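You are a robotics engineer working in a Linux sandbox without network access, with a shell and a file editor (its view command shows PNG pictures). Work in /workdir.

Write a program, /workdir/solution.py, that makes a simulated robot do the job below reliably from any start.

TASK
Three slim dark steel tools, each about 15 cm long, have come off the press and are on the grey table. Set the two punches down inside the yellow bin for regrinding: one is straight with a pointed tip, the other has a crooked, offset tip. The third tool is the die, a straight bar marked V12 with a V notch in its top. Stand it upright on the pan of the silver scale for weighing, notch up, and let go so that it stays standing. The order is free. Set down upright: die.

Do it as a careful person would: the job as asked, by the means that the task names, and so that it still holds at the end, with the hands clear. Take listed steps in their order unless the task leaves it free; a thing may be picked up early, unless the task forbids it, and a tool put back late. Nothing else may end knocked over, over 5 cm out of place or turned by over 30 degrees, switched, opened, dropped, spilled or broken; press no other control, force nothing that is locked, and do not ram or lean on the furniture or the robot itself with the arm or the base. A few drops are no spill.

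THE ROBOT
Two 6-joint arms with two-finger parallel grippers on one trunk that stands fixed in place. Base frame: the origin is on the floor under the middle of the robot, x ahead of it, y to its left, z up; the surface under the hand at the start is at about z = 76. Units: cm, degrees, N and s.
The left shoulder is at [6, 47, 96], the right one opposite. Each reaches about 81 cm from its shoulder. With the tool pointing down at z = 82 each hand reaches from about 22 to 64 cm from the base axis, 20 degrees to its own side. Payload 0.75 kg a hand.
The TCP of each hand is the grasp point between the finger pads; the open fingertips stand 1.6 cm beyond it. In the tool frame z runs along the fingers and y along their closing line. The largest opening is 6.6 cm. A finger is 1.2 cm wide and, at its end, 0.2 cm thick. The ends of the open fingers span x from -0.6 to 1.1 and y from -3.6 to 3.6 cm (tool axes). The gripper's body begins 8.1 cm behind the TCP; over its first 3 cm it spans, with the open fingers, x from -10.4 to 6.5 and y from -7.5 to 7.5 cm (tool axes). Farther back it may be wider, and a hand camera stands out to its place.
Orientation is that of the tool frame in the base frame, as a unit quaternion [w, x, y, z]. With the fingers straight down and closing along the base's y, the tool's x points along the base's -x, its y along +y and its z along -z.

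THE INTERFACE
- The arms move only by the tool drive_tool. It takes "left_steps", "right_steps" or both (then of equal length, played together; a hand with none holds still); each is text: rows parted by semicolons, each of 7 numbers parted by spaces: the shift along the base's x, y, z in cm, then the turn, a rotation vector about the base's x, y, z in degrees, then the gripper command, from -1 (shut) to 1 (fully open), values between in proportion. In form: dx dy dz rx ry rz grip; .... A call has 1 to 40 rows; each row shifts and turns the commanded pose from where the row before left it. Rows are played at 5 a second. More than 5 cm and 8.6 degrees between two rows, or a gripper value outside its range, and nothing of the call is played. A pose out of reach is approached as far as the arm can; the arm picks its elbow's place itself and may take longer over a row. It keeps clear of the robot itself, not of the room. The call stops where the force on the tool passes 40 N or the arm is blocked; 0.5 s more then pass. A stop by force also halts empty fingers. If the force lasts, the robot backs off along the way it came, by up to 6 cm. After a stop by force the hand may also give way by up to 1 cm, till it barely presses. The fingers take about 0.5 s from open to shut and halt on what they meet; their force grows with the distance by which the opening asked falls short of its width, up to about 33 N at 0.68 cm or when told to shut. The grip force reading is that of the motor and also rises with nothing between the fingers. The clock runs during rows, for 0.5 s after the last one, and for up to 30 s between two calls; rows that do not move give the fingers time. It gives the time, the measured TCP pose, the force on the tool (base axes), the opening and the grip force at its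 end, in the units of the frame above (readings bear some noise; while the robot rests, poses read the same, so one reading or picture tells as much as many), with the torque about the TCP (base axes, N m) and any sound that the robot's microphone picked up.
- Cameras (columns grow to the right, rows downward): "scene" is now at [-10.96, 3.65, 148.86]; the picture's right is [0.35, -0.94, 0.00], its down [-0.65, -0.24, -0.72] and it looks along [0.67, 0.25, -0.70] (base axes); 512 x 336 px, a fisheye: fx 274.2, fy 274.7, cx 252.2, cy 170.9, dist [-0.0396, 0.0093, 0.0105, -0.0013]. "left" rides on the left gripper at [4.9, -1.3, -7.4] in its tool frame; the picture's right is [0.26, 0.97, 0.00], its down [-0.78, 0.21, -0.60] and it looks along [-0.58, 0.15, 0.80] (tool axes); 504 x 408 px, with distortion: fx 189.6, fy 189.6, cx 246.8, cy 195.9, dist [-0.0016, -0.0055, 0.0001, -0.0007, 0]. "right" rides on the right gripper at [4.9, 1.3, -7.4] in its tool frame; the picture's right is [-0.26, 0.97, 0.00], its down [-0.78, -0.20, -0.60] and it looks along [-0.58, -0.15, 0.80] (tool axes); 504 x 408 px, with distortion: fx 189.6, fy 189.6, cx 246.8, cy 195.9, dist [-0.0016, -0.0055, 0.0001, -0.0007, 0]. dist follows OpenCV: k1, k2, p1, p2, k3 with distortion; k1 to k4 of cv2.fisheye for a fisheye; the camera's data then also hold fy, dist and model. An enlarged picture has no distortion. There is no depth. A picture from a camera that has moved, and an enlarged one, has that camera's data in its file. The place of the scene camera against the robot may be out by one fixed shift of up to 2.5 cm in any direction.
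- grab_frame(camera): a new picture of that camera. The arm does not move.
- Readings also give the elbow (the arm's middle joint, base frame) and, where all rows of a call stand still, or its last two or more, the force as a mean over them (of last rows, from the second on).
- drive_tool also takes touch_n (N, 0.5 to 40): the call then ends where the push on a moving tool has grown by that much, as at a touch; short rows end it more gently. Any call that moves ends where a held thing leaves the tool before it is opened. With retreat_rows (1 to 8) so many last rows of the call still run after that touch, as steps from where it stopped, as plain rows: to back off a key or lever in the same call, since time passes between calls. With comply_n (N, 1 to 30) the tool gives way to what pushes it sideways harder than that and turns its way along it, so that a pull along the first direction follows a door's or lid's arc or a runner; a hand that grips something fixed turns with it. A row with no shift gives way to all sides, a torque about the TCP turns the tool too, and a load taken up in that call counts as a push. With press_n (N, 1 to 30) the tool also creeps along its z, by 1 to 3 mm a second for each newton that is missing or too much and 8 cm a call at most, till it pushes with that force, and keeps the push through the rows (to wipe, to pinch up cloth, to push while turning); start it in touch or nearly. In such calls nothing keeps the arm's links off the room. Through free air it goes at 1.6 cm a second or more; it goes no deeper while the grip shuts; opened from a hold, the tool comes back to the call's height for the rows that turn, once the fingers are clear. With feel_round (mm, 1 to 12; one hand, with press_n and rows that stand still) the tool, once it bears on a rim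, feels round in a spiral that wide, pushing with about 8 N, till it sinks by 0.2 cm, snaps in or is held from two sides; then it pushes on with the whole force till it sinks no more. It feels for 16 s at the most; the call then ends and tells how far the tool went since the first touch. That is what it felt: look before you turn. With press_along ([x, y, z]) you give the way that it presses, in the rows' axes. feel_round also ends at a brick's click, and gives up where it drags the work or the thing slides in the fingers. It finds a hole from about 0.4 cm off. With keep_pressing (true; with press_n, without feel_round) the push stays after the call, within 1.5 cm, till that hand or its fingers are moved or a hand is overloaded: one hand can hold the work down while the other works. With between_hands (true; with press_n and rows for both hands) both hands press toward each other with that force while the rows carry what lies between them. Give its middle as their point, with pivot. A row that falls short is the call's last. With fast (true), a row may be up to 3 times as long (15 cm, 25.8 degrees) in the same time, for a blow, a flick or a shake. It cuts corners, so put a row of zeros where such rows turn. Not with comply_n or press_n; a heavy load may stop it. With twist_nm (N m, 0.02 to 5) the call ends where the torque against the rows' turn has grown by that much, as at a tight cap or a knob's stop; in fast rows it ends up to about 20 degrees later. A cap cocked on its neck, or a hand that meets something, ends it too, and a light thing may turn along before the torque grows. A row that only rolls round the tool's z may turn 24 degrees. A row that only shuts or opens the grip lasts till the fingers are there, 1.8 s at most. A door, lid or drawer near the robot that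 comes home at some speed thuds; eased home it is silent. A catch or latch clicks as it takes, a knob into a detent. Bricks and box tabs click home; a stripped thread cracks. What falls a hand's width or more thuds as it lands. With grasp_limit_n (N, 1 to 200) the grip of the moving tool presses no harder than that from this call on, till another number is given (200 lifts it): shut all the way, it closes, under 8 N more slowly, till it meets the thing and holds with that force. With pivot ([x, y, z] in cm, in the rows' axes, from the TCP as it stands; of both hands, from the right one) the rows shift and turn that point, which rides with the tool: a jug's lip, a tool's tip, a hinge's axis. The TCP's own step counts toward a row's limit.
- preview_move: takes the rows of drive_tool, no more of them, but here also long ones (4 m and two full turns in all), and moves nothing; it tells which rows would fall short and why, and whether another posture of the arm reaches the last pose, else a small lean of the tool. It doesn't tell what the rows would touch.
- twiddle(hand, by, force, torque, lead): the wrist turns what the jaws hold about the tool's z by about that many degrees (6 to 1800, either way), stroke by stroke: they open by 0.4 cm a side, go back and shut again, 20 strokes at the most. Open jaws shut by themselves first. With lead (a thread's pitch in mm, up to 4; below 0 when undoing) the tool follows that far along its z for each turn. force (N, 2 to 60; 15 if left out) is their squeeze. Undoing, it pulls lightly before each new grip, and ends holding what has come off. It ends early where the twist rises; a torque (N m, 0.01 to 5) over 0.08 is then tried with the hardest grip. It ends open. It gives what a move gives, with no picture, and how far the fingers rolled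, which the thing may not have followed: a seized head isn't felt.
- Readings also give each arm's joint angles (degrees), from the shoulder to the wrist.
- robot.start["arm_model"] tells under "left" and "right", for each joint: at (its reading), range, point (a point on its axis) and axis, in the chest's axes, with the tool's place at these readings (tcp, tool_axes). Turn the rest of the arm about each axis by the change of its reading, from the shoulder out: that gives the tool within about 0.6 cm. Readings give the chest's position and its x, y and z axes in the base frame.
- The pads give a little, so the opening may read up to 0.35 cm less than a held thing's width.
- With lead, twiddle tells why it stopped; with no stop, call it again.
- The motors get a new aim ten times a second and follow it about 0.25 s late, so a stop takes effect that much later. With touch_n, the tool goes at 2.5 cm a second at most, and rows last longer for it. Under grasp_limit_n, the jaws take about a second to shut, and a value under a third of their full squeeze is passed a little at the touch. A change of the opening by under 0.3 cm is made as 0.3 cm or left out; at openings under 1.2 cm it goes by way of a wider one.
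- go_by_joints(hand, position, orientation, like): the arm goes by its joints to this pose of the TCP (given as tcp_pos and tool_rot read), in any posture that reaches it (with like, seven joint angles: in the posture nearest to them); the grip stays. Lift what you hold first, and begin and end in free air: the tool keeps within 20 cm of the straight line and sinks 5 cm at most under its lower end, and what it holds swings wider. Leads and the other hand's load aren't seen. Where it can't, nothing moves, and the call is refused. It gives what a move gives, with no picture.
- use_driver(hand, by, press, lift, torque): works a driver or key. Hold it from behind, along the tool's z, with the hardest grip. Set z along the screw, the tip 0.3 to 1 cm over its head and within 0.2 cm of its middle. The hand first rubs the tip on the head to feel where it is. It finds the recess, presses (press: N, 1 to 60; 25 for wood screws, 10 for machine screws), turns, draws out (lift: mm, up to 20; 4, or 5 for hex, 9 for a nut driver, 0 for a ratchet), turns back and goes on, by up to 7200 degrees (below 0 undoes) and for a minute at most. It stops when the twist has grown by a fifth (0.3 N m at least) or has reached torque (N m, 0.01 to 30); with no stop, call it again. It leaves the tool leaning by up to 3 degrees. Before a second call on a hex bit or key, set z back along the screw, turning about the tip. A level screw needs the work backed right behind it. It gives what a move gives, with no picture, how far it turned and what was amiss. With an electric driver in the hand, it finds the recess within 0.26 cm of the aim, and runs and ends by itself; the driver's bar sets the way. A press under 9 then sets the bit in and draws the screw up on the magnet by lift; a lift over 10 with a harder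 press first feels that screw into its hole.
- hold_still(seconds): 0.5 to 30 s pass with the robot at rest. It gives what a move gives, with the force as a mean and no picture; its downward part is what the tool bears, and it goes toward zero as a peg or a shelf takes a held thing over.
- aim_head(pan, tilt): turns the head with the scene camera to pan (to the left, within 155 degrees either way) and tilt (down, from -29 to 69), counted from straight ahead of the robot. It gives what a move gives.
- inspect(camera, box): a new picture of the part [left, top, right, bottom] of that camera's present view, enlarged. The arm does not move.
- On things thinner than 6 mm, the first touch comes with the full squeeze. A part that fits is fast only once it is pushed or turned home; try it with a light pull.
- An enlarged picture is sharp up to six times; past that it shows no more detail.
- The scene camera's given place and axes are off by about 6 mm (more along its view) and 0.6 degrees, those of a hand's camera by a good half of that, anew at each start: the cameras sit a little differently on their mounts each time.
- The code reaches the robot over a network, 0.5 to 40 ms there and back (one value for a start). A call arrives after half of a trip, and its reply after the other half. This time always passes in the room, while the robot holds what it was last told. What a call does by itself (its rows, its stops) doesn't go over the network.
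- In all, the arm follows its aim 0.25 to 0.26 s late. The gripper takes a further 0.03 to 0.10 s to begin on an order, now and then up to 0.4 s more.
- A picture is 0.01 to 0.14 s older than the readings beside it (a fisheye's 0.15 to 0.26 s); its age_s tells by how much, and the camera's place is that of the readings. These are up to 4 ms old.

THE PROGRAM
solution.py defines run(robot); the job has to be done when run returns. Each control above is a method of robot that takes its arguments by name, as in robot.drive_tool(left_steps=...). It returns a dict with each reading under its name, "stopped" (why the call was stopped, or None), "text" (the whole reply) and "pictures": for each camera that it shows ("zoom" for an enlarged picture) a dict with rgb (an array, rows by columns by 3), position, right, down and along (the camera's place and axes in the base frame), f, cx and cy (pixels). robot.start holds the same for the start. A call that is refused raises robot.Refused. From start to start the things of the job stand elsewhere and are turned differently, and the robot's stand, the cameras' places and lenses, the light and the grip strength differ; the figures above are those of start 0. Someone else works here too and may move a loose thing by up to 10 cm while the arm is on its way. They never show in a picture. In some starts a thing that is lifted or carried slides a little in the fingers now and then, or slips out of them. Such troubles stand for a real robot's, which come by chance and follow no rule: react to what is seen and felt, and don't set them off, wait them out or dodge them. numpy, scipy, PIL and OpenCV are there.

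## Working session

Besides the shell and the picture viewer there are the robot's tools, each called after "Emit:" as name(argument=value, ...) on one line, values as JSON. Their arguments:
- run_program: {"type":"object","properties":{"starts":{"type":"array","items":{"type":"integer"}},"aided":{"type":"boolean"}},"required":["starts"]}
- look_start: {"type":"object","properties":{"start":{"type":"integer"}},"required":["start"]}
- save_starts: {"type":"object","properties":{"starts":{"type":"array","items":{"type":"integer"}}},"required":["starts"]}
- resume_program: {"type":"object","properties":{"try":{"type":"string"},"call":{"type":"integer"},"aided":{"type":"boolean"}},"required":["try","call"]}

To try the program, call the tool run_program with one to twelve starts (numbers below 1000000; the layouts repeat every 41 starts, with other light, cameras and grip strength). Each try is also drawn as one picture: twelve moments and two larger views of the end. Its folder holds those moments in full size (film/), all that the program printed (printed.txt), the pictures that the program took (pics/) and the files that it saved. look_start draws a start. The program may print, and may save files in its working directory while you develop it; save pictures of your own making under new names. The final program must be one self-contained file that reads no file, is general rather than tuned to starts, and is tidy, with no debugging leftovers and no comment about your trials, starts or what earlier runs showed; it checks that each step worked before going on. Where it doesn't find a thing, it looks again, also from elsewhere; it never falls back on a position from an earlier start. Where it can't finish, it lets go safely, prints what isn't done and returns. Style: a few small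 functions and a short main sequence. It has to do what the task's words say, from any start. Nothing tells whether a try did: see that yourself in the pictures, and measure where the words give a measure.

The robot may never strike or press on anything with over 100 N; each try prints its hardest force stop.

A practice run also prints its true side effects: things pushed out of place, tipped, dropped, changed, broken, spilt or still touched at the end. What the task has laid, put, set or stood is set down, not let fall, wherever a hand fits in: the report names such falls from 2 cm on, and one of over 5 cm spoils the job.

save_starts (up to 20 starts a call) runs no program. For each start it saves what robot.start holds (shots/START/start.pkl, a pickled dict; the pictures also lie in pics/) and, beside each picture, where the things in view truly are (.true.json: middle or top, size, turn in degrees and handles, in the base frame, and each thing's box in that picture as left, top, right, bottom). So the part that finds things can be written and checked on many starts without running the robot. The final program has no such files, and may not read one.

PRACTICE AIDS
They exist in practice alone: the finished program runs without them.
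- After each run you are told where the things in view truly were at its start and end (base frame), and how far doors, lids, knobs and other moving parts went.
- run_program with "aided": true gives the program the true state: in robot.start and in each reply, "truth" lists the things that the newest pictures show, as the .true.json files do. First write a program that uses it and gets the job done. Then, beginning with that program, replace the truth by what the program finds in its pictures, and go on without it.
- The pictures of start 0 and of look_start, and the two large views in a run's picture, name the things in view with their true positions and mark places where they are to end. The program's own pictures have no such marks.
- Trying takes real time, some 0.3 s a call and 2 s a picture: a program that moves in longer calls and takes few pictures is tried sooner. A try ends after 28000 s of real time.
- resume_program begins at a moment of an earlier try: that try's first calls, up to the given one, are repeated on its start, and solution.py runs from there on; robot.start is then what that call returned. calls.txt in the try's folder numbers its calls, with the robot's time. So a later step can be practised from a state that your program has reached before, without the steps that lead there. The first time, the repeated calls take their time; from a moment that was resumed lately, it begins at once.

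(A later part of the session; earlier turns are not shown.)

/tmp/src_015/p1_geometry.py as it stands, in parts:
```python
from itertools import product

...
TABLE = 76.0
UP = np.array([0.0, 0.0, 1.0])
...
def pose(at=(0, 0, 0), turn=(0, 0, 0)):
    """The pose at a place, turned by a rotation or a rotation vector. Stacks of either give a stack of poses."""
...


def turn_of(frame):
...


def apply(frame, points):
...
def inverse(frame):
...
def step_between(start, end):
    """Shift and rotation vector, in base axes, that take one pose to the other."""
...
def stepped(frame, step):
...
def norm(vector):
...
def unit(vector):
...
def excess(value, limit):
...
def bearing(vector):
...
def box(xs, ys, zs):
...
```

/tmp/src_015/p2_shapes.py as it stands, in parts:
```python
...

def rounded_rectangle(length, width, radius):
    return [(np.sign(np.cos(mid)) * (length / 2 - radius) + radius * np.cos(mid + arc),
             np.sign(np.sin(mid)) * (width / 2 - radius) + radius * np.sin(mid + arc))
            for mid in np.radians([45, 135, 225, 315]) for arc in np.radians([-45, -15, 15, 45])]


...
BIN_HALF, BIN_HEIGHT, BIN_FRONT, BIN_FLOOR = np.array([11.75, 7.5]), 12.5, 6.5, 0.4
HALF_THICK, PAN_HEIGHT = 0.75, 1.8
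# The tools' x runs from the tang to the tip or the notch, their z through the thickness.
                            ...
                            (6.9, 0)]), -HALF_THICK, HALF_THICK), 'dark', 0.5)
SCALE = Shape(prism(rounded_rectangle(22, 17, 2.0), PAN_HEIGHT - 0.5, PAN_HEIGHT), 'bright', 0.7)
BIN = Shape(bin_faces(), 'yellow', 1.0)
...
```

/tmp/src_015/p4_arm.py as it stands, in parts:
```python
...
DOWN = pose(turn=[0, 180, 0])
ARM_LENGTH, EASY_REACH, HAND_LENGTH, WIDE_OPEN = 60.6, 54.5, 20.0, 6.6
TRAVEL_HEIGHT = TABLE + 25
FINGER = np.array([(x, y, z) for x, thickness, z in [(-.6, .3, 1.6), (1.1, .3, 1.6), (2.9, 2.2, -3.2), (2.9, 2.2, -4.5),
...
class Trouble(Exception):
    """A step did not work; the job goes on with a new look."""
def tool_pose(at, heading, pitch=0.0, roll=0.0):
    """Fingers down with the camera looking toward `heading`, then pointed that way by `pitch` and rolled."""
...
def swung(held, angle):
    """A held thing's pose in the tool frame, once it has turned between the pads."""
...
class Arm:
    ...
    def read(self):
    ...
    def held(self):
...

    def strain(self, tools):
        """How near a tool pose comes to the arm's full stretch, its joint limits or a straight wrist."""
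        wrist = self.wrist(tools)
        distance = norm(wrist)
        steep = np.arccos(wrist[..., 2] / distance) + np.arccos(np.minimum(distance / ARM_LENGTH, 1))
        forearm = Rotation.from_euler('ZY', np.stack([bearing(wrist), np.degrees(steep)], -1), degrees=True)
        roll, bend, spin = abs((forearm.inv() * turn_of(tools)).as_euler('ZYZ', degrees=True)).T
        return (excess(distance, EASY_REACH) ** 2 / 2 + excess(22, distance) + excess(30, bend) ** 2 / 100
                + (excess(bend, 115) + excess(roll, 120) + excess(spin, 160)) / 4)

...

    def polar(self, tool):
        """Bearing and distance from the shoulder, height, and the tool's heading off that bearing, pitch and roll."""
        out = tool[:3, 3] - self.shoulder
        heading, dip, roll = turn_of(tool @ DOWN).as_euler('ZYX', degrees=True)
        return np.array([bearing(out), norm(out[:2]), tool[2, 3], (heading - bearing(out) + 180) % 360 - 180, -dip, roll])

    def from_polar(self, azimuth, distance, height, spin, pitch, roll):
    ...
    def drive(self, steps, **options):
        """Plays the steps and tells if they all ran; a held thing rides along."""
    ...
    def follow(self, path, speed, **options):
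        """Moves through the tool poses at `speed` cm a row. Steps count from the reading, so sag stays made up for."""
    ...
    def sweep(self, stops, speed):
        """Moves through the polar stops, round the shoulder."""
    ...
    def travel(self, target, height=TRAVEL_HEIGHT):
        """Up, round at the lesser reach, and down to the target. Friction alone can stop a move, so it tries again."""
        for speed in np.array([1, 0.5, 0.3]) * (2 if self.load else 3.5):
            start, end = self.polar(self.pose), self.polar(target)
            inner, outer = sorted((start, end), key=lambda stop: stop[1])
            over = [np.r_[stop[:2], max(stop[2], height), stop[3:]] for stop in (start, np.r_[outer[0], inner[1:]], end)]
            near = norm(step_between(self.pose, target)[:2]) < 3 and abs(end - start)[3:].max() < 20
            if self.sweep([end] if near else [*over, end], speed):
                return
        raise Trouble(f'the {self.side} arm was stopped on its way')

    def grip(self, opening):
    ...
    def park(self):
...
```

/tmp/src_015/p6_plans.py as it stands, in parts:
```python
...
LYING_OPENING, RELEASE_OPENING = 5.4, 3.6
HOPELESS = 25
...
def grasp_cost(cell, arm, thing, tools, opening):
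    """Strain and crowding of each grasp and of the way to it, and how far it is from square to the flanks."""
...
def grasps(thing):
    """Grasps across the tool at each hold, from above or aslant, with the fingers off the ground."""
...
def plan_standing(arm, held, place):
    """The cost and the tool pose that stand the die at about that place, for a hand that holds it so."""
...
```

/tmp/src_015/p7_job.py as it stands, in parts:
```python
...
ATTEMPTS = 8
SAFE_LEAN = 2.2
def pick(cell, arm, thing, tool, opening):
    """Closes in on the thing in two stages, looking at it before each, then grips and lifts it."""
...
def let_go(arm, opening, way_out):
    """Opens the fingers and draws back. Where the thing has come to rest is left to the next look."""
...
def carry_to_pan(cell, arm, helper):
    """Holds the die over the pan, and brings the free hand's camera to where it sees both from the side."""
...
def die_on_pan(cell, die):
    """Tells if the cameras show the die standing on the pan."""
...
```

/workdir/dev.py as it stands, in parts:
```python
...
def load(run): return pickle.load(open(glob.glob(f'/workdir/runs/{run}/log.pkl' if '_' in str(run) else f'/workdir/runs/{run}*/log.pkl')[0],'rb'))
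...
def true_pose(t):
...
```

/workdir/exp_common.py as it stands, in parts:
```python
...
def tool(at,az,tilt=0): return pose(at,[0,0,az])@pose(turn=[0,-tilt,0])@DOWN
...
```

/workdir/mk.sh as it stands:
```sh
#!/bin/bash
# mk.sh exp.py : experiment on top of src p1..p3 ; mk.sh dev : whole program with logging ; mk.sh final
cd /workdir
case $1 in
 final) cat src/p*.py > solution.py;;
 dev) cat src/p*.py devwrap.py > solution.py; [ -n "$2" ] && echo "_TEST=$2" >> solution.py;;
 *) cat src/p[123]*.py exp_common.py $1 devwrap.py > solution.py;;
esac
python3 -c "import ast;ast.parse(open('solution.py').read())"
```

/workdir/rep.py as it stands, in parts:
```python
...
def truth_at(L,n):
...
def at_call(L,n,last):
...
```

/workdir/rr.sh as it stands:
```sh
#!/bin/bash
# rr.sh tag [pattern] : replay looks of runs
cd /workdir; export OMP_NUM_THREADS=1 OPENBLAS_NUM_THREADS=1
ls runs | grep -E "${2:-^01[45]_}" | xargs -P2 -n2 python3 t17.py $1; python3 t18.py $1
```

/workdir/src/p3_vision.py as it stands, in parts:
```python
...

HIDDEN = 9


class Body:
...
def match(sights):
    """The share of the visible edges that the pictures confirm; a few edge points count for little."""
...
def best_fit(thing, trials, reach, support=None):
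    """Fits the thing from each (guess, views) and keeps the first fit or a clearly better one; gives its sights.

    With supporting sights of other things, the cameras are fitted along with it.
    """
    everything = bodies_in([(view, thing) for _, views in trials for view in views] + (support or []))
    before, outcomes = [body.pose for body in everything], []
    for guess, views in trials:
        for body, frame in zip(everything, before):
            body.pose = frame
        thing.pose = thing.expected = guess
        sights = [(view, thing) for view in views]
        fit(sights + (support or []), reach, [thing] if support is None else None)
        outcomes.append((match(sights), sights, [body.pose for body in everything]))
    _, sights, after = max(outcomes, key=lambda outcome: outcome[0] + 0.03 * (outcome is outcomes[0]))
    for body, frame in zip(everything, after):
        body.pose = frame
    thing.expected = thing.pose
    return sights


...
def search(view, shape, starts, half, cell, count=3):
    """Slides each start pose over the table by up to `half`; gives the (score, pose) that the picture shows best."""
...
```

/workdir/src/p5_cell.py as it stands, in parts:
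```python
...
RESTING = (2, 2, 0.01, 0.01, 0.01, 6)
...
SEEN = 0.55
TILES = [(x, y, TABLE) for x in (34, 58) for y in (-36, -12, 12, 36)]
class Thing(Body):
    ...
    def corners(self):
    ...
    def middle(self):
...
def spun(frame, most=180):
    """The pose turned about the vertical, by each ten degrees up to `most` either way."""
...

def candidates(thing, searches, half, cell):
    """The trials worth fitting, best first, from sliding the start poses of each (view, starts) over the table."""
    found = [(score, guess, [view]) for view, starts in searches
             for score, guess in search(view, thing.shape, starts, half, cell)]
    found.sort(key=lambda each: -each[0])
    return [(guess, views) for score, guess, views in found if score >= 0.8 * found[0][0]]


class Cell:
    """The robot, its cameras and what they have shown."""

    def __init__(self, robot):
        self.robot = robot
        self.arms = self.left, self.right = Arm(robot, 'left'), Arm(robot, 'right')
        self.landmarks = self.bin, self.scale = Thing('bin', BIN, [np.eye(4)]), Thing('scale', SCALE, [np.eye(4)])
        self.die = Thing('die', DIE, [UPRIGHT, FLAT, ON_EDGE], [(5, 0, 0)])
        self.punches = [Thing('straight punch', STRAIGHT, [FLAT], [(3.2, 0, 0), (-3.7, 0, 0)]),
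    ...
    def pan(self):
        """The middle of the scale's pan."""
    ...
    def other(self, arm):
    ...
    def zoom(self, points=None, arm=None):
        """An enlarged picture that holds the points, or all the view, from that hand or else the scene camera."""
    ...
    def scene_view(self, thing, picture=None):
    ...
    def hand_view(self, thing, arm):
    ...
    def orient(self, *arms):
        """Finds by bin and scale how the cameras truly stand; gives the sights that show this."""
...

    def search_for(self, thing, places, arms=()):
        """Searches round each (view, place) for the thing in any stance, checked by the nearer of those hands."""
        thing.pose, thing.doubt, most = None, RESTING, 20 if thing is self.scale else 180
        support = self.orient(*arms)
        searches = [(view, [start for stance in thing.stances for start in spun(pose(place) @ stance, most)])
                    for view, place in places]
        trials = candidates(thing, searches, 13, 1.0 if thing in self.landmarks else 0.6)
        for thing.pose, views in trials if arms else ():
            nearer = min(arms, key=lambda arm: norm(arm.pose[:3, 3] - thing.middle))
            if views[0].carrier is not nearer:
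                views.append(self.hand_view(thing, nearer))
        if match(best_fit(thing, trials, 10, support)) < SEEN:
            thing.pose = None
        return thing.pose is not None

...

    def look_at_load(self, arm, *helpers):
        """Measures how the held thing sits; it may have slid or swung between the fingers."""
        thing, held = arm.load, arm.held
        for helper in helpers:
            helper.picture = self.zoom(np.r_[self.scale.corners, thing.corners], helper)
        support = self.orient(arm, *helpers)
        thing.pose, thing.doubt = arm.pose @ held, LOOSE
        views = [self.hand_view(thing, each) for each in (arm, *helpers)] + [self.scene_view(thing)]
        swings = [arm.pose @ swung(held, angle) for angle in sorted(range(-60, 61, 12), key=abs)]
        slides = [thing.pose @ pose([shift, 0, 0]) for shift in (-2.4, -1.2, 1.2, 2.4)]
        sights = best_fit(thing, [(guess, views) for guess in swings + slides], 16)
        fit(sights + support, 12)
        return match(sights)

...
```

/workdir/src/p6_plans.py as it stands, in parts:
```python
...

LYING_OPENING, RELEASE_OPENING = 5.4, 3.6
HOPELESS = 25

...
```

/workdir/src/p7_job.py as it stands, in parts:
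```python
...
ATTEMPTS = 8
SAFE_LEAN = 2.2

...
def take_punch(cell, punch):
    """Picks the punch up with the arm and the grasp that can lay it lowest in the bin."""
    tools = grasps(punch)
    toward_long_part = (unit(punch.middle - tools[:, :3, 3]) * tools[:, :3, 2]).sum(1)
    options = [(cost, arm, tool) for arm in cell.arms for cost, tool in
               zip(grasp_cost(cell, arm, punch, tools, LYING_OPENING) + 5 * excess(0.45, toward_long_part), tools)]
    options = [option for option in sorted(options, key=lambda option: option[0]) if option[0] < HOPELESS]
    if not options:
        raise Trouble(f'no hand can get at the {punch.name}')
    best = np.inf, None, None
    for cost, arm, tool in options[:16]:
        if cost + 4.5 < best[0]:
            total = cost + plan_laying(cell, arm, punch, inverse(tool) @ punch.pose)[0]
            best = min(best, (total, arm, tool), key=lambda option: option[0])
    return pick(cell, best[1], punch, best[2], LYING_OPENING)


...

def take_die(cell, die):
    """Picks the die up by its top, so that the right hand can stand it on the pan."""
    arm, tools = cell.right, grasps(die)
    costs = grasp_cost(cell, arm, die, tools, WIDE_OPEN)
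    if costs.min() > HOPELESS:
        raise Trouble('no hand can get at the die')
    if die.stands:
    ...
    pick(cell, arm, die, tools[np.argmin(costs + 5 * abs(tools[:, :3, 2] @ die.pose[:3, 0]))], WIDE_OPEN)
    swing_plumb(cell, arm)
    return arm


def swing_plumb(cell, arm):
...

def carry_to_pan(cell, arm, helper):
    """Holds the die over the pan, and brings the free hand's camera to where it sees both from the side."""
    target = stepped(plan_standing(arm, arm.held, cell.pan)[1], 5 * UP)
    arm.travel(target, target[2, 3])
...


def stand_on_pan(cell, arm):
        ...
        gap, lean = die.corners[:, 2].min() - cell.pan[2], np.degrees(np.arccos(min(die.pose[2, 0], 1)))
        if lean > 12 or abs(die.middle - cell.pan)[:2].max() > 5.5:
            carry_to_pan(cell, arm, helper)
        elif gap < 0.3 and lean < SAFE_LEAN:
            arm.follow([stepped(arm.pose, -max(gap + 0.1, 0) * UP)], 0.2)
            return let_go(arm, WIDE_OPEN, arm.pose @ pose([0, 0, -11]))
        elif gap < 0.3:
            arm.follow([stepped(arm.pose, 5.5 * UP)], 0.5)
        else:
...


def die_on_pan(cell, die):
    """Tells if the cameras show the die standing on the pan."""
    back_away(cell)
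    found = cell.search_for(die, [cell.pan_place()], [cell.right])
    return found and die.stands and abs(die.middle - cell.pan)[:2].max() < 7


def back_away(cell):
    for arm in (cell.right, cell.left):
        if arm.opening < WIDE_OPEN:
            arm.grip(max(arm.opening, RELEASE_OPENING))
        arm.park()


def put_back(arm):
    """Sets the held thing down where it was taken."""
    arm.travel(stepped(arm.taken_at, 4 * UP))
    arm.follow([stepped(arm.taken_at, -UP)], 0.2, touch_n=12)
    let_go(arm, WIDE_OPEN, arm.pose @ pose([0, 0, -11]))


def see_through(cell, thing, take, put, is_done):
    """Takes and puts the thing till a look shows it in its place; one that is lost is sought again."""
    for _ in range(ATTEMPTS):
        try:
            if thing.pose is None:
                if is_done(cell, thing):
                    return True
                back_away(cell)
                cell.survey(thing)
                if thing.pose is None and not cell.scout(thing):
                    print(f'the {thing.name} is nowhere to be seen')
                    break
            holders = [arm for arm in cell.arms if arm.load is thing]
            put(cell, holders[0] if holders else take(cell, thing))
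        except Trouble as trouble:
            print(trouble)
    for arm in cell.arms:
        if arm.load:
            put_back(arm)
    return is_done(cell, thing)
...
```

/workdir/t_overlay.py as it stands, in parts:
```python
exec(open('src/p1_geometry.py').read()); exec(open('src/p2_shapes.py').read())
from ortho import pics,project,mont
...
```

```bash
cd /workdir && export OMP_NUM_THREADS=1 OPENBLAS_NUM_THREADS=1 && python3 - <<'EOF'
def sub(p,pairs):
    s=open(p).read()
    for a,b in pairs:
        assert s.count(a)==1,(p,a,s.count(a))
        s=s.replace(a,b)
    open(p,'w').write(s)
def between(p,a,b,new):
    s=open(p).read(); i=s.index(a); j=s.index(b,i) if b else len(s); open(p,'w').write(s[:i]+new+s[j:])
between('src/p4_arm.py','    def strain(self','    def polar(self','''    def against_forearm(self, tools):
        """The tools' turn in the forearm's axes: z along it, x to its underside."""
        wrist = self.wrist(tools)
        steep = np.arccos(unit(wrist)[..., 2]) + np.arccos(np.minimum(norm(wrist) / ARM_LENGTH, 1))
        forearm = Rotation.from_euler('ZY', np.stack([bearing(wrist), np.degrees(steep)], -1), degrees=True)
        return forearm.inv() * turn_of(tools)

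    def strain(self, tools):
        """How near a tool pose comes to the arm's full stretch, its joint limits or a straight wrist."""
        distance = norm(self.wrist(tools))
        roll, bend, spin = abs(self.against_forearm(tools).as_euler('ZYZ', degrees=True)).T
        return (excess(distance, EASY_REACH) ** 2 / 2 + excess(22, distance) + excess(30, bend) ** 2 / 100
                + (excess(bend, 115) + excess(roll, 120) + excess(spin, 160)) / 4)

    def within_reach(self, tool, reach=EASY_REACH):
        """The pose, leaned out or in as far as needed to keep the elbow bent and the wrist from flipping over."""
        leans = np.outer(sorted(np.arange(-45, 60, 0.25), key=abs), unit(np.cross(tool[:3, 3] - self.shoulder, UP)))
        leaned = pose(tool[:3, 3], Rotation.from_rotvec(leans, degrees=True) * turn_of(tool))
        down, aside, _ = self.against_forearm(leaned).apply(UP).T
        stretched = excess(norm(self.wrist(leaned)), reach + 1e-6)
        return leaned[np.argmin(stretched + 20 * excess(0.25, np.maximum(down, abs(aside))))]

''')
sub('src/p4_arm.py',[('''            if self.sweep([end] if near else [*over, end], speed):
                return
        raise Trouble(f'the {self.side} arm was stopped on its way')''','''            if self.sweep([end] if near else [*over, end], speed) and norm(step_between(self.pose, target)[:3]) < 6:
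                return
        raise Trouble(f'the {self.side} arm was stopped on its way')''')])
sub('src/p2_shapes.py',[("HALF_THICK, PAN_HEIGHT = 0.75, 1.8","SCALE_HALF, PAN_HEIGHT, HALF_THICK = np.array([11, 8.5]), 1.8, 0.75"),
 ("rounded_rectangle(22, 17, 2.0)","rounded_rectangle(*SCALE_HALF, 2.0)"),
 ('''def rounded_rectangle(length, width, radius):
    return [(np.sign(np.cos(mid)) * (length / 2 - radius) + radius * np.cos(mid + arc),
             np.sign(np.sin(mid)) * (width / 2 - radius) + radius * np.sin(mid + arc))''','''def rounded_rectangle(half_length, half_width, radius):
    return [(np.sign(np.cos(mid)) * (half_length - radius) + radius * np.cos(mid + arc),
             np.sign(np.sin(mid)) * (half_width - radius) + radius * np.sin(mid + arc))''')])
sub('src/p3_vision.py',[("outcome[0] + 0.03 * (outcome is outcomes[0])","outcome[0] + FAVOUR * (outcome is outcomes[0])"),("HIDDEN = 9\n","HIDDEN = 9\nFAVOUR = 0.05\n")])
between('src/p5_cell.py','    def search_for(self','    def look_at_load(self','''    def ground(self, place):
        """The spot on which a thing at that place rests: on the table, on the scale or across the bin's rim."""
        for landmark, half, height in ((self.scale, SCALE_HALF, PAN_HEIGHT), (self.bin, BIN_HALF, BIN_HEIGHT)):
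            if landmark.pose is not None and (abs(apply(inverse(landmark.pose), place)[:2]) < half).all():
                return np.r_[place[:2], TABLE + height]
        return np.r_[place[:2], TABLE]

    def places(self):
        """Spots round which to search, so that table, scale and bin are covered."""
        return TILES + [self.ground(other.pose[:3, 3]) for other in self.landmarks if other.pose is not None]

    def search_for(self, thing, places, arms=()):
        """Searches round each (view, place) for the thing in any stance; a second camera checks what is found."""
        thing.pose, thing.doubt, most = None, RESTING, 20 if thing is self.scale else 180
        support = self.orient(*arms)
        searches = [(view, [start for stance in thing.stances for start in spun(pose(place) @ stance, most)])
                    for view, place in places]
        trials = candidates(thing, searches, 13, 1.0 if thing in self.landmarks else 0.6, self.ground)
        for thing.pose, views in trials if arms else ():
            nearer = min(arms, key=lambda arm: norm(arm.pose[:3, 3] - thing.middle))
            views.append(self.scene_view(thing) if views[0].carrier is nearer else self.hand_view(thing, nearer))
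        sights = best_fit(thing, trials, 10, support) if trials else []
        if match(sights) < SEEN and match(sights[:1]) < SEEN + 0.12:
            thing.pose = None
        return thing.pose is not None

    def survey(self, *things):
        """Looks everything over with the scene camera; a thing that it misses is left without a pose."""
        shots = [(self.zoom(place + box((-19, 19), (-19, 19), (0, 6))), place) for place in self.places()]
        for thing in things:
            thing.pose = None
            places = [(self.scene_view(thing, picture), place) for picture, place in shots]
            self.search_for(thing, places, () if thing in self.landmarks else self.arms)

    def scout(self, thing):
        """Seeks the thing with the hands' cameras, over one place after the other; tells if it is found."""
        for place in sorted(self.places(), key=lambda place: place[1]):
            arm = self.left if place[1] > 0 else self.right
            self.other(arm).park()
            azimuth, distance, *_ = arm.polar(pose(place))
            height = max(TRAVEL_HEIGHT, place[2] + 20)
            arm.travel(arm.within_reach(arm.from_polar(azimuth, max(distance - 12, 26), height, 0, 10, 0)))
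            if self.search_for(thing, [(self.hand_view(thing, arm), place)], [arm]):
                break
        arm.park()
        return thing.pose is not None

    def seek(self, thing):
        """Looks for a thing whose place is not known, first from afar; tells if it is found."""
        self.back_away()
        self.survey(thing)
        return thing.pose is not None or self.scout(thing)

    def back_away(self):
        for arm in (self.right, self.left):
            if arm.opening < RELEASE_OPENING:
                arm.grip(RELEASE_OPENING)
            arm.park()

    def look_at(self, thing, arm):
        """Measures a resting thing with the hand's camera, also if it has been moved; tells if it was seen."""
        support, known, half, enough = self.orient(arm), thing.pose, 11, SEEN - 0.05
        from_afar = best_fit(thing, [(known, [self.scene_view(thing)])], 8)
        if match(from_afar) > SEEN:
            support, known, half, enough = support + from_afar, thing.pose, 3, SEEN - 0.17
        view = self.hand_view(thing, arm)
        trials = [(known, [view])] + candidates(thing, [(view, spun(known, 60))], half, 0.4)
        if match(best_fit(thing, trials, 14, support)) < enough:
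            thing.pose = None
        return thing.pose is not None

''')
between('src/p5_cell.py','def candidates(','class Cell','''def candidates(thing, searches, half, cell, ground=None):
    """The trials worth fitting, best first, from sliding the start poses of each (view, starts) over the table."""
    found = [(score, guess, [view]) for view, starts in searches
             for score, guess in search(view, thing.shape, starts, half, cell) if score > 0
             if not ground or abs(apply(guess, thing.shape.corners)[:, 2].min() - ground(guess[:3, 3])[2]) < 1.5]
    found.sort(key=lambda each: -each[0])
    return [(guess, views) for score, guess, views in found if score >= 0.8 * found[0][0]]


''')
sub('src/p6_plans.py',[("LYING_OPENING, RELEASE_OPENING = 5.4, 3.6\n","")])
sub('src/p4_arm.py',[("ARM_LENGTH, EASY_REACH, HAND_LENGTH, WIDE_OPEN = 60.6, 54.5, 20.0, 6.6\n","ARM_LENGTH, EASY_REACH, HAND_LENGTH = 60.6, 54.5, 20.0\nWIDE_OPEN, LYING_OPENING, RELEASE_OPENING = 6.6, 5.4, 3.6\n")])
sub('src/p1_geometry.py',[("from itertools import product","from contextlib import suppress\nfrom itertools import product")])
between('src/p7_job.py','def take_die','def carry_to_pan','''def slant(held):
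    """The angle between the fingers and the long axis of a held die."""
    return np.degrees(np.arctan2(-held[..., 0, 0], -held[..., 2, 0]))


def take_die(cell, die):
    """Picks the die up by its top, so that the right hand can stand it on the pan."""
    arm, tools = cell.right, grasps(die)
    costs, holds = grasp_cost(cell, arm, die, tools, WIDE_OPEN), inverse(tools) @ die.pose
    if costs.min() > HOPELESS:
        die.pose = None
        raise Trouble('no hand can get at the die')
    if die.stands:
        costs += 0.7 * abs(holds[:, 1, 1]) + [plan_standing(arm, held, cell.pan)[0] for held in holds]
        return pick(cell, arm, die, tools[costs.argmin()], WIDE_OPEN)
    pick(cell, arm, die, tools[np.argmin(costs + 0.03 * abs(slant(holds) - 90))], WIDE_OPEN)
    cell.look_at_load(arm)
    return arm


def swing_plumb(cell, arm):
    """Eases the grip over the table till the die hangs in the fingers as if it had been taken standing."""
    pitch = SLANT
    for _ in range(4):
        if abs(slant(arm.held) - SLANT) < 15:
            return
        hanging = swung(arm.held, pitch - slant(arm.held))
        arm.travel(plan_standing(arm, hanging, cell.pan + (-26, -10, 2.5))[1])
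        for limit in (9, 200):
            arm.drive(np.zeros((8, 6)), grasp_limit_n=limit)
        arm.load.pose = arm.pose @ hanging
        cell.look_at_load(arm)
        pitch = np.clip(pitch + SLANT - slant(arm.held), 10, 65)


''')
sub('src/p7_job.py',[("SAFE_LEAN = 2.2","SAFE_LEAN, SLANT = 2.2, 40"),
('''    carry_to_pan(cell, arm, helper)
    for _ in range(12):
''','''    swing_plumb(cell, arm)
    carry_to_pan(cell, arm, helper)
    for step in range(12):
'''),
('''        if lean > 12 or abs(die.middle - cell.pan)[:2].max() > 5.5:
            carry_to_pan(cell, arm, helper)
        elif gap < 0.3 and lean < SAFE_LEAN:''','''        down = gap < 0.3 + 0.1 * excess(step, 4)
        if lean > 12 or abs(die.middle - cell.pan)[:2].max() > 5.5:
            swing_plumb(cell, arm)
            carry_to_pan(cell, arm, helper)
        elif down and lean < SAFE_LEAN:'''),
("        elif gap < 0.3:\n","        elif gap < 0.3:\n"),
('''    if not options:
        raise''','''    if not options:
        punch.pose = None
        raise''')])
between('src/p7_job.py','def die_on_pan',None,'''def die_on_pan(cell, die):
    """Tells if the cameras show the die standing on the pan."""
    return cell.seek(die) and die.stands and abs(die.middle - cell.pan)[:2].max() < 7


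def put_back(arm):
    """Sets the held thing down, where it was taken if the arm gets there."""
    with suppress(Trouble):
        arm.travel(stepped(arm.taken_at, 4 * UP))
    if arm.load:
        arm.follow([stepped(arm.pose, (TABLE - 1 - arm.load.corners[:, 2].min()) * UP)], 0.2, touch_n=12)
        let_go(arm, WIDE_OPEN, arm.pose @ pose([0, 0, -11]))


def see_through(cell, thing, take, put, is_done):
    """Takes and puts the thing till a look shows it in its place; one that is lost is sought again."""
    for attempt in range(ATTEMPTS + 2):
        holder = next((arm for arm in cell.arms if arm.load is thing), None)
        try:
            if thing.pose is None and is_done(cell, thing):
                return True
            if attempt >= ATTEMPTS:
                if holder:
                    put_back(holder)
            elif thing.pose is not None or cell.seek(thing):
                put(cell, holder or take(cell, thing))
            else:
                print(f'the {thing.name} is nowhere to be seen')
                break
        except Trouble as trouble:
            print(trouble)
    return False


def look_round(cell):
    """Finds bin and scale, sets the cameras right by them, and finds the tools."""
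    cell.back_away()
    cell.survey(*cell.landmarks)
    for landmark in cell.landmarks:
        if landmark.pose is None and not cell.scout(landmark):
            raise Trouble(f'the {landmark.name} is nowhere to be seen')
    cell.survey(cell.die, *cell.punches)


def run(robot):
    cell = Cell(robot)
    done = dict.fromkeys([cell.die, *cell.punches], False)
    try:
        look_round(cell)
        see_through(cell, cell.die, take_die, stand_on_pan, die_on_pan)
        for punch in cell.punches:
            done[punch] = see_through(cell, punch, take_punch, lay_in_bin, punch_in_bin)
        cell.die.pose = None  # It has to be standing still at the end, so it is looked at anew.
        done[cell.die] = see_through(cell, cell.die, take_die, stand_on_pan, die_on_pan)
        cell.back_away()
    except Trouble as trouble:
        print(trouble)
    for thing in done:
        if not done[thing]:
            print(f'Not done: the {thing.name} is not seen in its place.')
''')
EOF
./mk.sh dev; cat > t20.py <<'EOF'
# survey replays on runs with the current tile layout: prints errors
from rep import *
import sys,dev
sc={}
_b=dev.best_fit
def bf(thing,trials,reach,support=None):
    S=_b(thing,trials,reach,support); sc[thing.name]='%d:'%len(trials)+'/'.join('%.2f'%match([s]) for s in S); return S
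dev.best_fit=bf
for run in sys.argv[1:]:
    L=load(run); first=min(i for i,(n,k,o) in enumerate(L) if n=='inspect'); last=min(i for i,(n,k,o) in enumerate(L) if n=='drive_tool' and i>first)-1
    c=at_call(L,first-1,last); T=truth_at(L,last); s=run[4:]; t0=time.time()
    c.survey(*c.landmarks)
    for t,name in ((c.bin,'parts bin'),(c.scale,'parts scale pan')):
        s+=' | '+('none' if t.pose is None else str(np.round(step_between(true_pose(T[name])[1],t.pose)[[0,1,5]],1)))
    c.survey(c.die,*c.punches)
    for t,name in ((c.die,'bending die'),(c.punches[0],'straight punch'),(c.punches[1],'offset punch')):
        s+=' | '+('none' if t.pose is None else str(np.round((t.pose-true_pose(T[name])[1])[:3,3],1)))+sc.get(t.name,'')
    print(s,'%.0fs'%(time.time()-t0),flush=True)
EOF
ls runs | grep -E '^01[45]_' | xargs -P2 -n6 python3 t20.py
```

```text
start6 | [ 1.9 -0.3 -0.3] | [ 2.4 -0.5  0.2] | [ 0.4  0.2 -0. ]11:0.82/0.73 | [-0.   0.3 -0. ]2:0.74/0.50 | [0.1 0.3 0. ]1:0.79/0.54 23s
start10 | [-0.2 -0.8 -1.1] | [-0.4 -1.2 -0.6] | [-0.3 -0.2 -0. ]3:0.76/0.68 | [ 0.2  0.3 -0. ]7:0.69/0.59 | [-0.2  0.2 -0. ]2:0.72/0.52 23s
start11 | [0.3 0.3 0.1] | [0.8 0.3 0.4] | [ 0.4  0.2 -0. ]6:0.76/0.87 | [-0.1  0.1 -0. ]1:0.76/0.54 | [0.6 0.1 0. ]2:0.78/0.60 20s
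start8 | [ 1.8 -0.5  0.1] | [ 2.3 -0.6  0.3] | [ 1.  -0.2 -0. ]5:0.74/0.71 | [0.9 0.2 0. ]12:0.62/0.68 | [ 0.8 -0.2 -0. ]1:0.76/0.46 22s
start13 | [ 0.2  0.2 -0.5] | [0.4 0.1 0.2] | [ 0.2  0.2 -0. ]6:0.68/0.77 | [-0.2  0.5  0. ]1:0.77/0.65 | [ 0.1  0.2 -0. ]2:0.72/0.56 25s
start23 | [-0.6  0.8  0.5] | [-0.2  0.8  0.1] | [ 0.1  0.3 -0. ]3:0.69/0.00 | [ 0.5  0.3 -0. ]1:0.78/0.65 | [ 0.4  0.2 -0. ]1:0.73/0.00 24s
start15 | [-0.4 -0.4  0.5] | [ 0.1 -0.4  0.4] | [ 0.2 -0.6 -0. ]6:0.81/0.66 | [-0.  -0.4 -0. ]1:0.80/0.62 | [ 0.3 -0.5 -0. ]2:0.77/0.43 25s
start24 | [2.1 1.4 0.2] | [2.5 1.3 0.2] | [ 0.3  0.3 -0. ]4:0.76/0.00 | [ 0.1 -0.4 -0. ]1:0.75/0.62 | [-0.2 -0.2 -0. ]1:0.75/0.00 23s
start25 | [0.2 1.1 0.4] | [ 0.4  1.  -0.1] | [-0.2  0.3 -0. ]3:0.71/0.00 | [ 0.4  0.6 -0. ]2:0.79/0.66 | [-0.2  0.3 -0. ]1:0.74/0.00 22s
start20 | [ 1.3 -0.9  0.6] | [ 1.5 -0.8 -0. ] | [ 0.7 -0.6 -0. ]12:0.64/0.35 | [ 0.3 -0.2 -0. ]1:0.76/0.55 | [ 0.5 -0.4 -0. ]1:0.73/0.50 24s
start26 | [ 1.8  0.4 -0.1] | [ 2.   0.  -0.5] | [ 0.9 -0.4 -0. ]5:0.78/0.00 | [-0.2 -0.   0. ]2:0.73/0.22 | [-0.2 -0.3  0. ]1:0.75/0.00 19s
start3 | [2.1 0.3 0.3] | [2.4 0.3 0.4] | [ 0.8  0.2 -0. ]6:0.76/0.80 | [ 0.6  0.2 -0. ]2:0.76/0.59 | [ 0.5 -0.   0. ]2:0.74/0.54 20s
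```

```bash
cd /workdir && for r in runs/014_* runs/015_*; do echo -n "$r "; grep orient $r/dbg.txt | sed -n 3p | cut -c13-150; done; python3 - <<'EOF'
import cv2,numpy as np
a=cv2.imread('/workdir/runs/015_start26/o027_orient.jpg'); import glob
b=cv2.imread(sorted(glob.glob('/workdir/runs/014_start8/o*orient.jpg'))[0]); print(a.shape,b.shape)
cv2.imwrite('/workdir/v/park.jpg',np.vstack([a[:410,-1024:],b[:410,-1024:]]))
EOF
```

```text
runs/014_start10   orient 0.69 0.83 0.67 0.54 0.60 0.74 head [-0.3  1.  -1.2 -0.1 -1.   0. ] [-0.1 -0.4 -1.1 -1.6 -1.1  1.8] [ 0.   0.  -0.2 -1.5 -0.6 -1. 
runs/014_start11   orient 0.79 0.72 0.73 0.49 0.64 0.73 head [ 0.   0.5 -0.8 -0.9 -0.9  0.1] [-0.2  0.1  0.1  1.7 -4.3 -3.8] [ 0.1 -0.1 -0.2 -1.8 -0.8  1.1
runs/014_start13   orient 0.78 0.75 0.70 0.51 0.73 0.80 head [-0.5  0.1 -0.8 -0.3 -0.6  0.2] [-0.2 -0.2 -0.5  1.2 -4.6 -1.4] [ 0.3  0.1  0.  -1.7 -2.3 -4.3
runs/014_start15   orient 0.76 0.86 0.66 0.52 0.64 0.79 head [-0.1  0.6 -1.2 -0.4 -0.7 -0.4] [-0.4 -0.1 -0.3 -0.1 -0.6  0.5] [ 0.3  0.   0.6 -1.7 -4.2  2.8
runs/014_start20   orient 0.71 0.80 0.73 0.62 0.69 0.82 head [-1.3  0.9 -1.8 -0.3 -0.9 -0. ] [-0.1 -0.2 -0.4 -1.2  1.7 -3.5] [ 0.5 -0.  -0.1  1.2  0.6  2.2
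runs/014_start3   orient 0.70 0.84 0.76 0.48 0.68 0.80 head [-1.   0.7  0.2 -0.2 -0.4 -0.4] [-0.3  0.1  0.2  0.4 -0.2  0.5] [ 0.7 -0.2 -0.4 -2.2  2.4  2.5
runs/014_start6   orient 0.79 0.71 0.73 0.43 0.61 0.75 head [-1.1  1.2 -0.3 -0.9  0.  -0.1] [-0.1  0.4 -0.   0.9 -1.7 -0. ] [ 0.6 -0.7  0.  -6.1 -0.6 -1. 
runs/014_start8   orient 0.74 0.87 0.78 0.62 0.00 0.85 head [-1.5  1.  -0.4 -0.3 -0.5 -0.4] [-0.7 -0.3  0.4 -2.7 -0.   0.9] [ 1.1  0.1  0.  -0.2 -0.9 -1.6
runs/015_start23   orient 0.74 0.84 0.67 0.50 0.00 0.84 head [ 0.3  0.  -0.5 -0.2 -0.6 -0.3] [-0.6 -0.3  0.  -0.2 -1.3 -5.4] [ 0.3  0.5  0.  -1.1  2.5  1.7
runs/015_start24   orient 0.70 0.87 0.00 0.46 0.00 0.84 head [-2.  -0.5 -0.7 -0.4 -0.7 -0.3] [ 0.2 -0.   0.1  1.2 -1.5  0.8] [ 0.6  0.4  0.  -1.4  1.7  0.6
runs/015_start25   orient 0.65 0.80 0.53 0.45 0.00 0.83 head [-0.7  0.  -0.4 -0.2 -0.6 -0.6] [-0.4 -0.1 -0.  -0.4 -1.8  1. ] [ 0.5  0.3  0.2  1.  -1.2  0.4
runs/015_start26   orient 0.69 0.85 0.00 0.44 0.00 0.80 head [-1.5 -0.4 -0.4 -0.4 -0.5 -0.1] [-0.2  0.1 -0.3  1.6  2.4 -2. ] [ 0.6  0.1  0.3  2.7 -0.6 -3.9
(512, 2048, 3) (512, 2048, 3)
```

View /workdir/v/park.jpg

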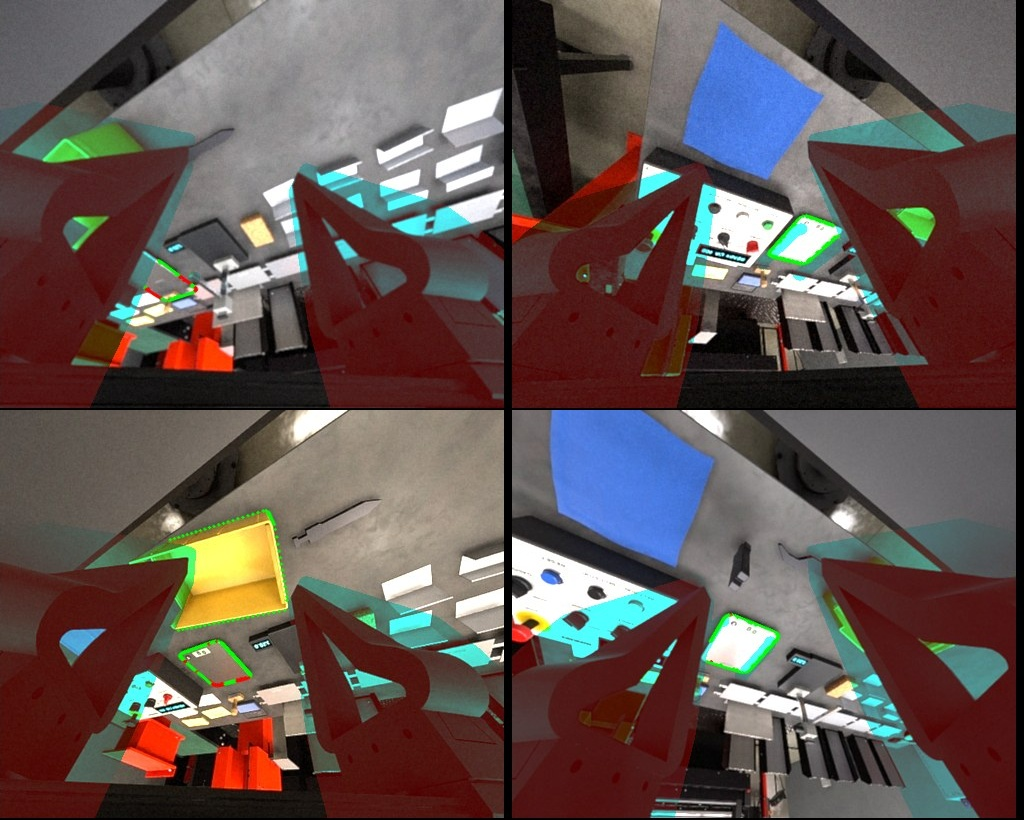

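```bash
cd /workdir && grep -n -A6 'def park' /tmp/src_014/p4_arm.py; grep -n -A14 'def look_round' /tmp/src_014/p7_job.py; head -5 runs/014_start8/dbg.txt | cut -c1-150;  head -5 runs/015_start26/dbg.txt | cut -c1-150
```

```text
178:    def park(self):
179-        home = self.from_polar(0, 26, TABLE + 30, 0, 0, 0)
180-        if norm(step_between(self.pose, home)[:3]) > 5:
181-            self.travel(home)
179:def look_round(cell):
180-    """Finds bin and scale, sets the cameras right by them, and finds the tools."""
181-    for arm in cell.arms:
182-        arm.travel(tool_pose([28, 24 * arm.sign, TABLE + 30], -45 * arm.sign))
183-    cell.survey(*cell.landmarks)
184-    for landmark in cell.landmarks:
185-        if landmark.pose is None and not cell.scout(landmark):
186-            raise Trouble(f'the {landmark.name} is nowhere to be seen')
187-    cell.orient(*cell.arms)
188-    cell.survey(cell.die, *cell.punches)
189-
190-
191-def run(robot):
192-    cell = Cell(robot)
193-    open_tasks = [cell.die, *cell.punches]
[  3   4.3]     l 12 d [ -3.4   7.6  -1.1  -0.6  -0.2 -44.9] at [ 28.   23.9 105.9] q [98.  1. 90.  1.] F [  8. -10.   2.] w 6.61 0.0  
[  4   8.4]     r 18 d [ -0.3 -17.9  -1.    0.5  -0.3  45. ] at [ 28.  -23.9 106.1] q [98.  1. 90.  0.] F [5. 7. 3.] w 6.61 0.1  
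[ 12   8.4]   orient  head [0. 0. 0. 0. 0. 0.]
[ 12   8.4] search_for True 0.73 bin at [33.7 12.9 76. ] az -103 lean 90.0 low 76.00 | TRUE [32.3, 13.2, 82.2] yaw -13.0 tilt 0 low 76.0 1.2s
[ 13   8.4]   orient 0.79 head [ 0.2 -0.   0.4  0.3  0.7 -0. ]
[  0   0.0] drops {'die': [3], 'straight punch': [33]}
[  3   9.9]     r 40 d [  3.4 -40.9  -3.6  -0.7  -2.2  47.5] at [ 31.7 -45.8 106.5] q [108.   1.  92. -46.] F [3. 1. 1.] w 6.61 0.0  
[  4  10.9]     r 2 d [ 0.  -1.3  0.   0.   0.  -2.8] at [ 31.7 -47.1 106.5] q [108.   1.  92. -46.] F [ 2.  1. -0.] w 6.61 0.1  
[  5  18.4]     l 35 d [  0.9  30.1  -1.1  -0.6   0.  -44.9] at [ 32.2  46.9 106.3] q [108.   1.  91. -46.] F [13. -1.  5.] w 6.61 0.1  
[ 13  18.4]   orient  head [0. 0. 0. 0. 0. 0.]
```

```bash
cd /workdir && export OMP_NUM_THREADS=1 OPENBLAS_NUM_THREADS=1 && cat > edit.py <<'EOF'
def sub(p,pairs):
    s=open(p).read()
    for a,b in pairs:
        assert s.count(a)==1,(p,a,s.count(a))
        s=s.replace(a,b)
    open(p,'w').write(s)
def between(p,a,b,new):
    s=open(p).read(); i=s.index(a); j=s.index(b,i) if b else len(s); open(p,'w').write(s[:i]+new+s[j:])
EOF
python3 - <<'EOF'
from edit import *
between('src/p4_arm.py','    def park(self',None,'''    def park(self, aside=47, heading=0):
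        """Waits on its own side, that far from the middle."""
        home = tool_pose([30, aside * self.sign, TABLE + 30], -heading * self.sign)
        if norm(step_between(self.pose, home)[:3]) > 5:
            self.travel(home)
''')
sub('src/p5_cell.py',[('''    def back_away(self):
        for arm in (self.right, self.left):
            if arm.opening < RELEASE_OPENING:
                arm.grip(RELEASE_OPENING)
            arm.park()
''','''    def back_away(self):
        """Brings the empty hands to where they are clear of everything and their cameras overlook the table."""
        for arm in (self.right, self.left):
            if arm.opening < RELEASE_OPENING:
                arm.grip(RELEASE_OPENING)
            arm.park(aside=25, heading=45)
''')])
EOF
./mk.sh dev
```

```text
(no output)
```

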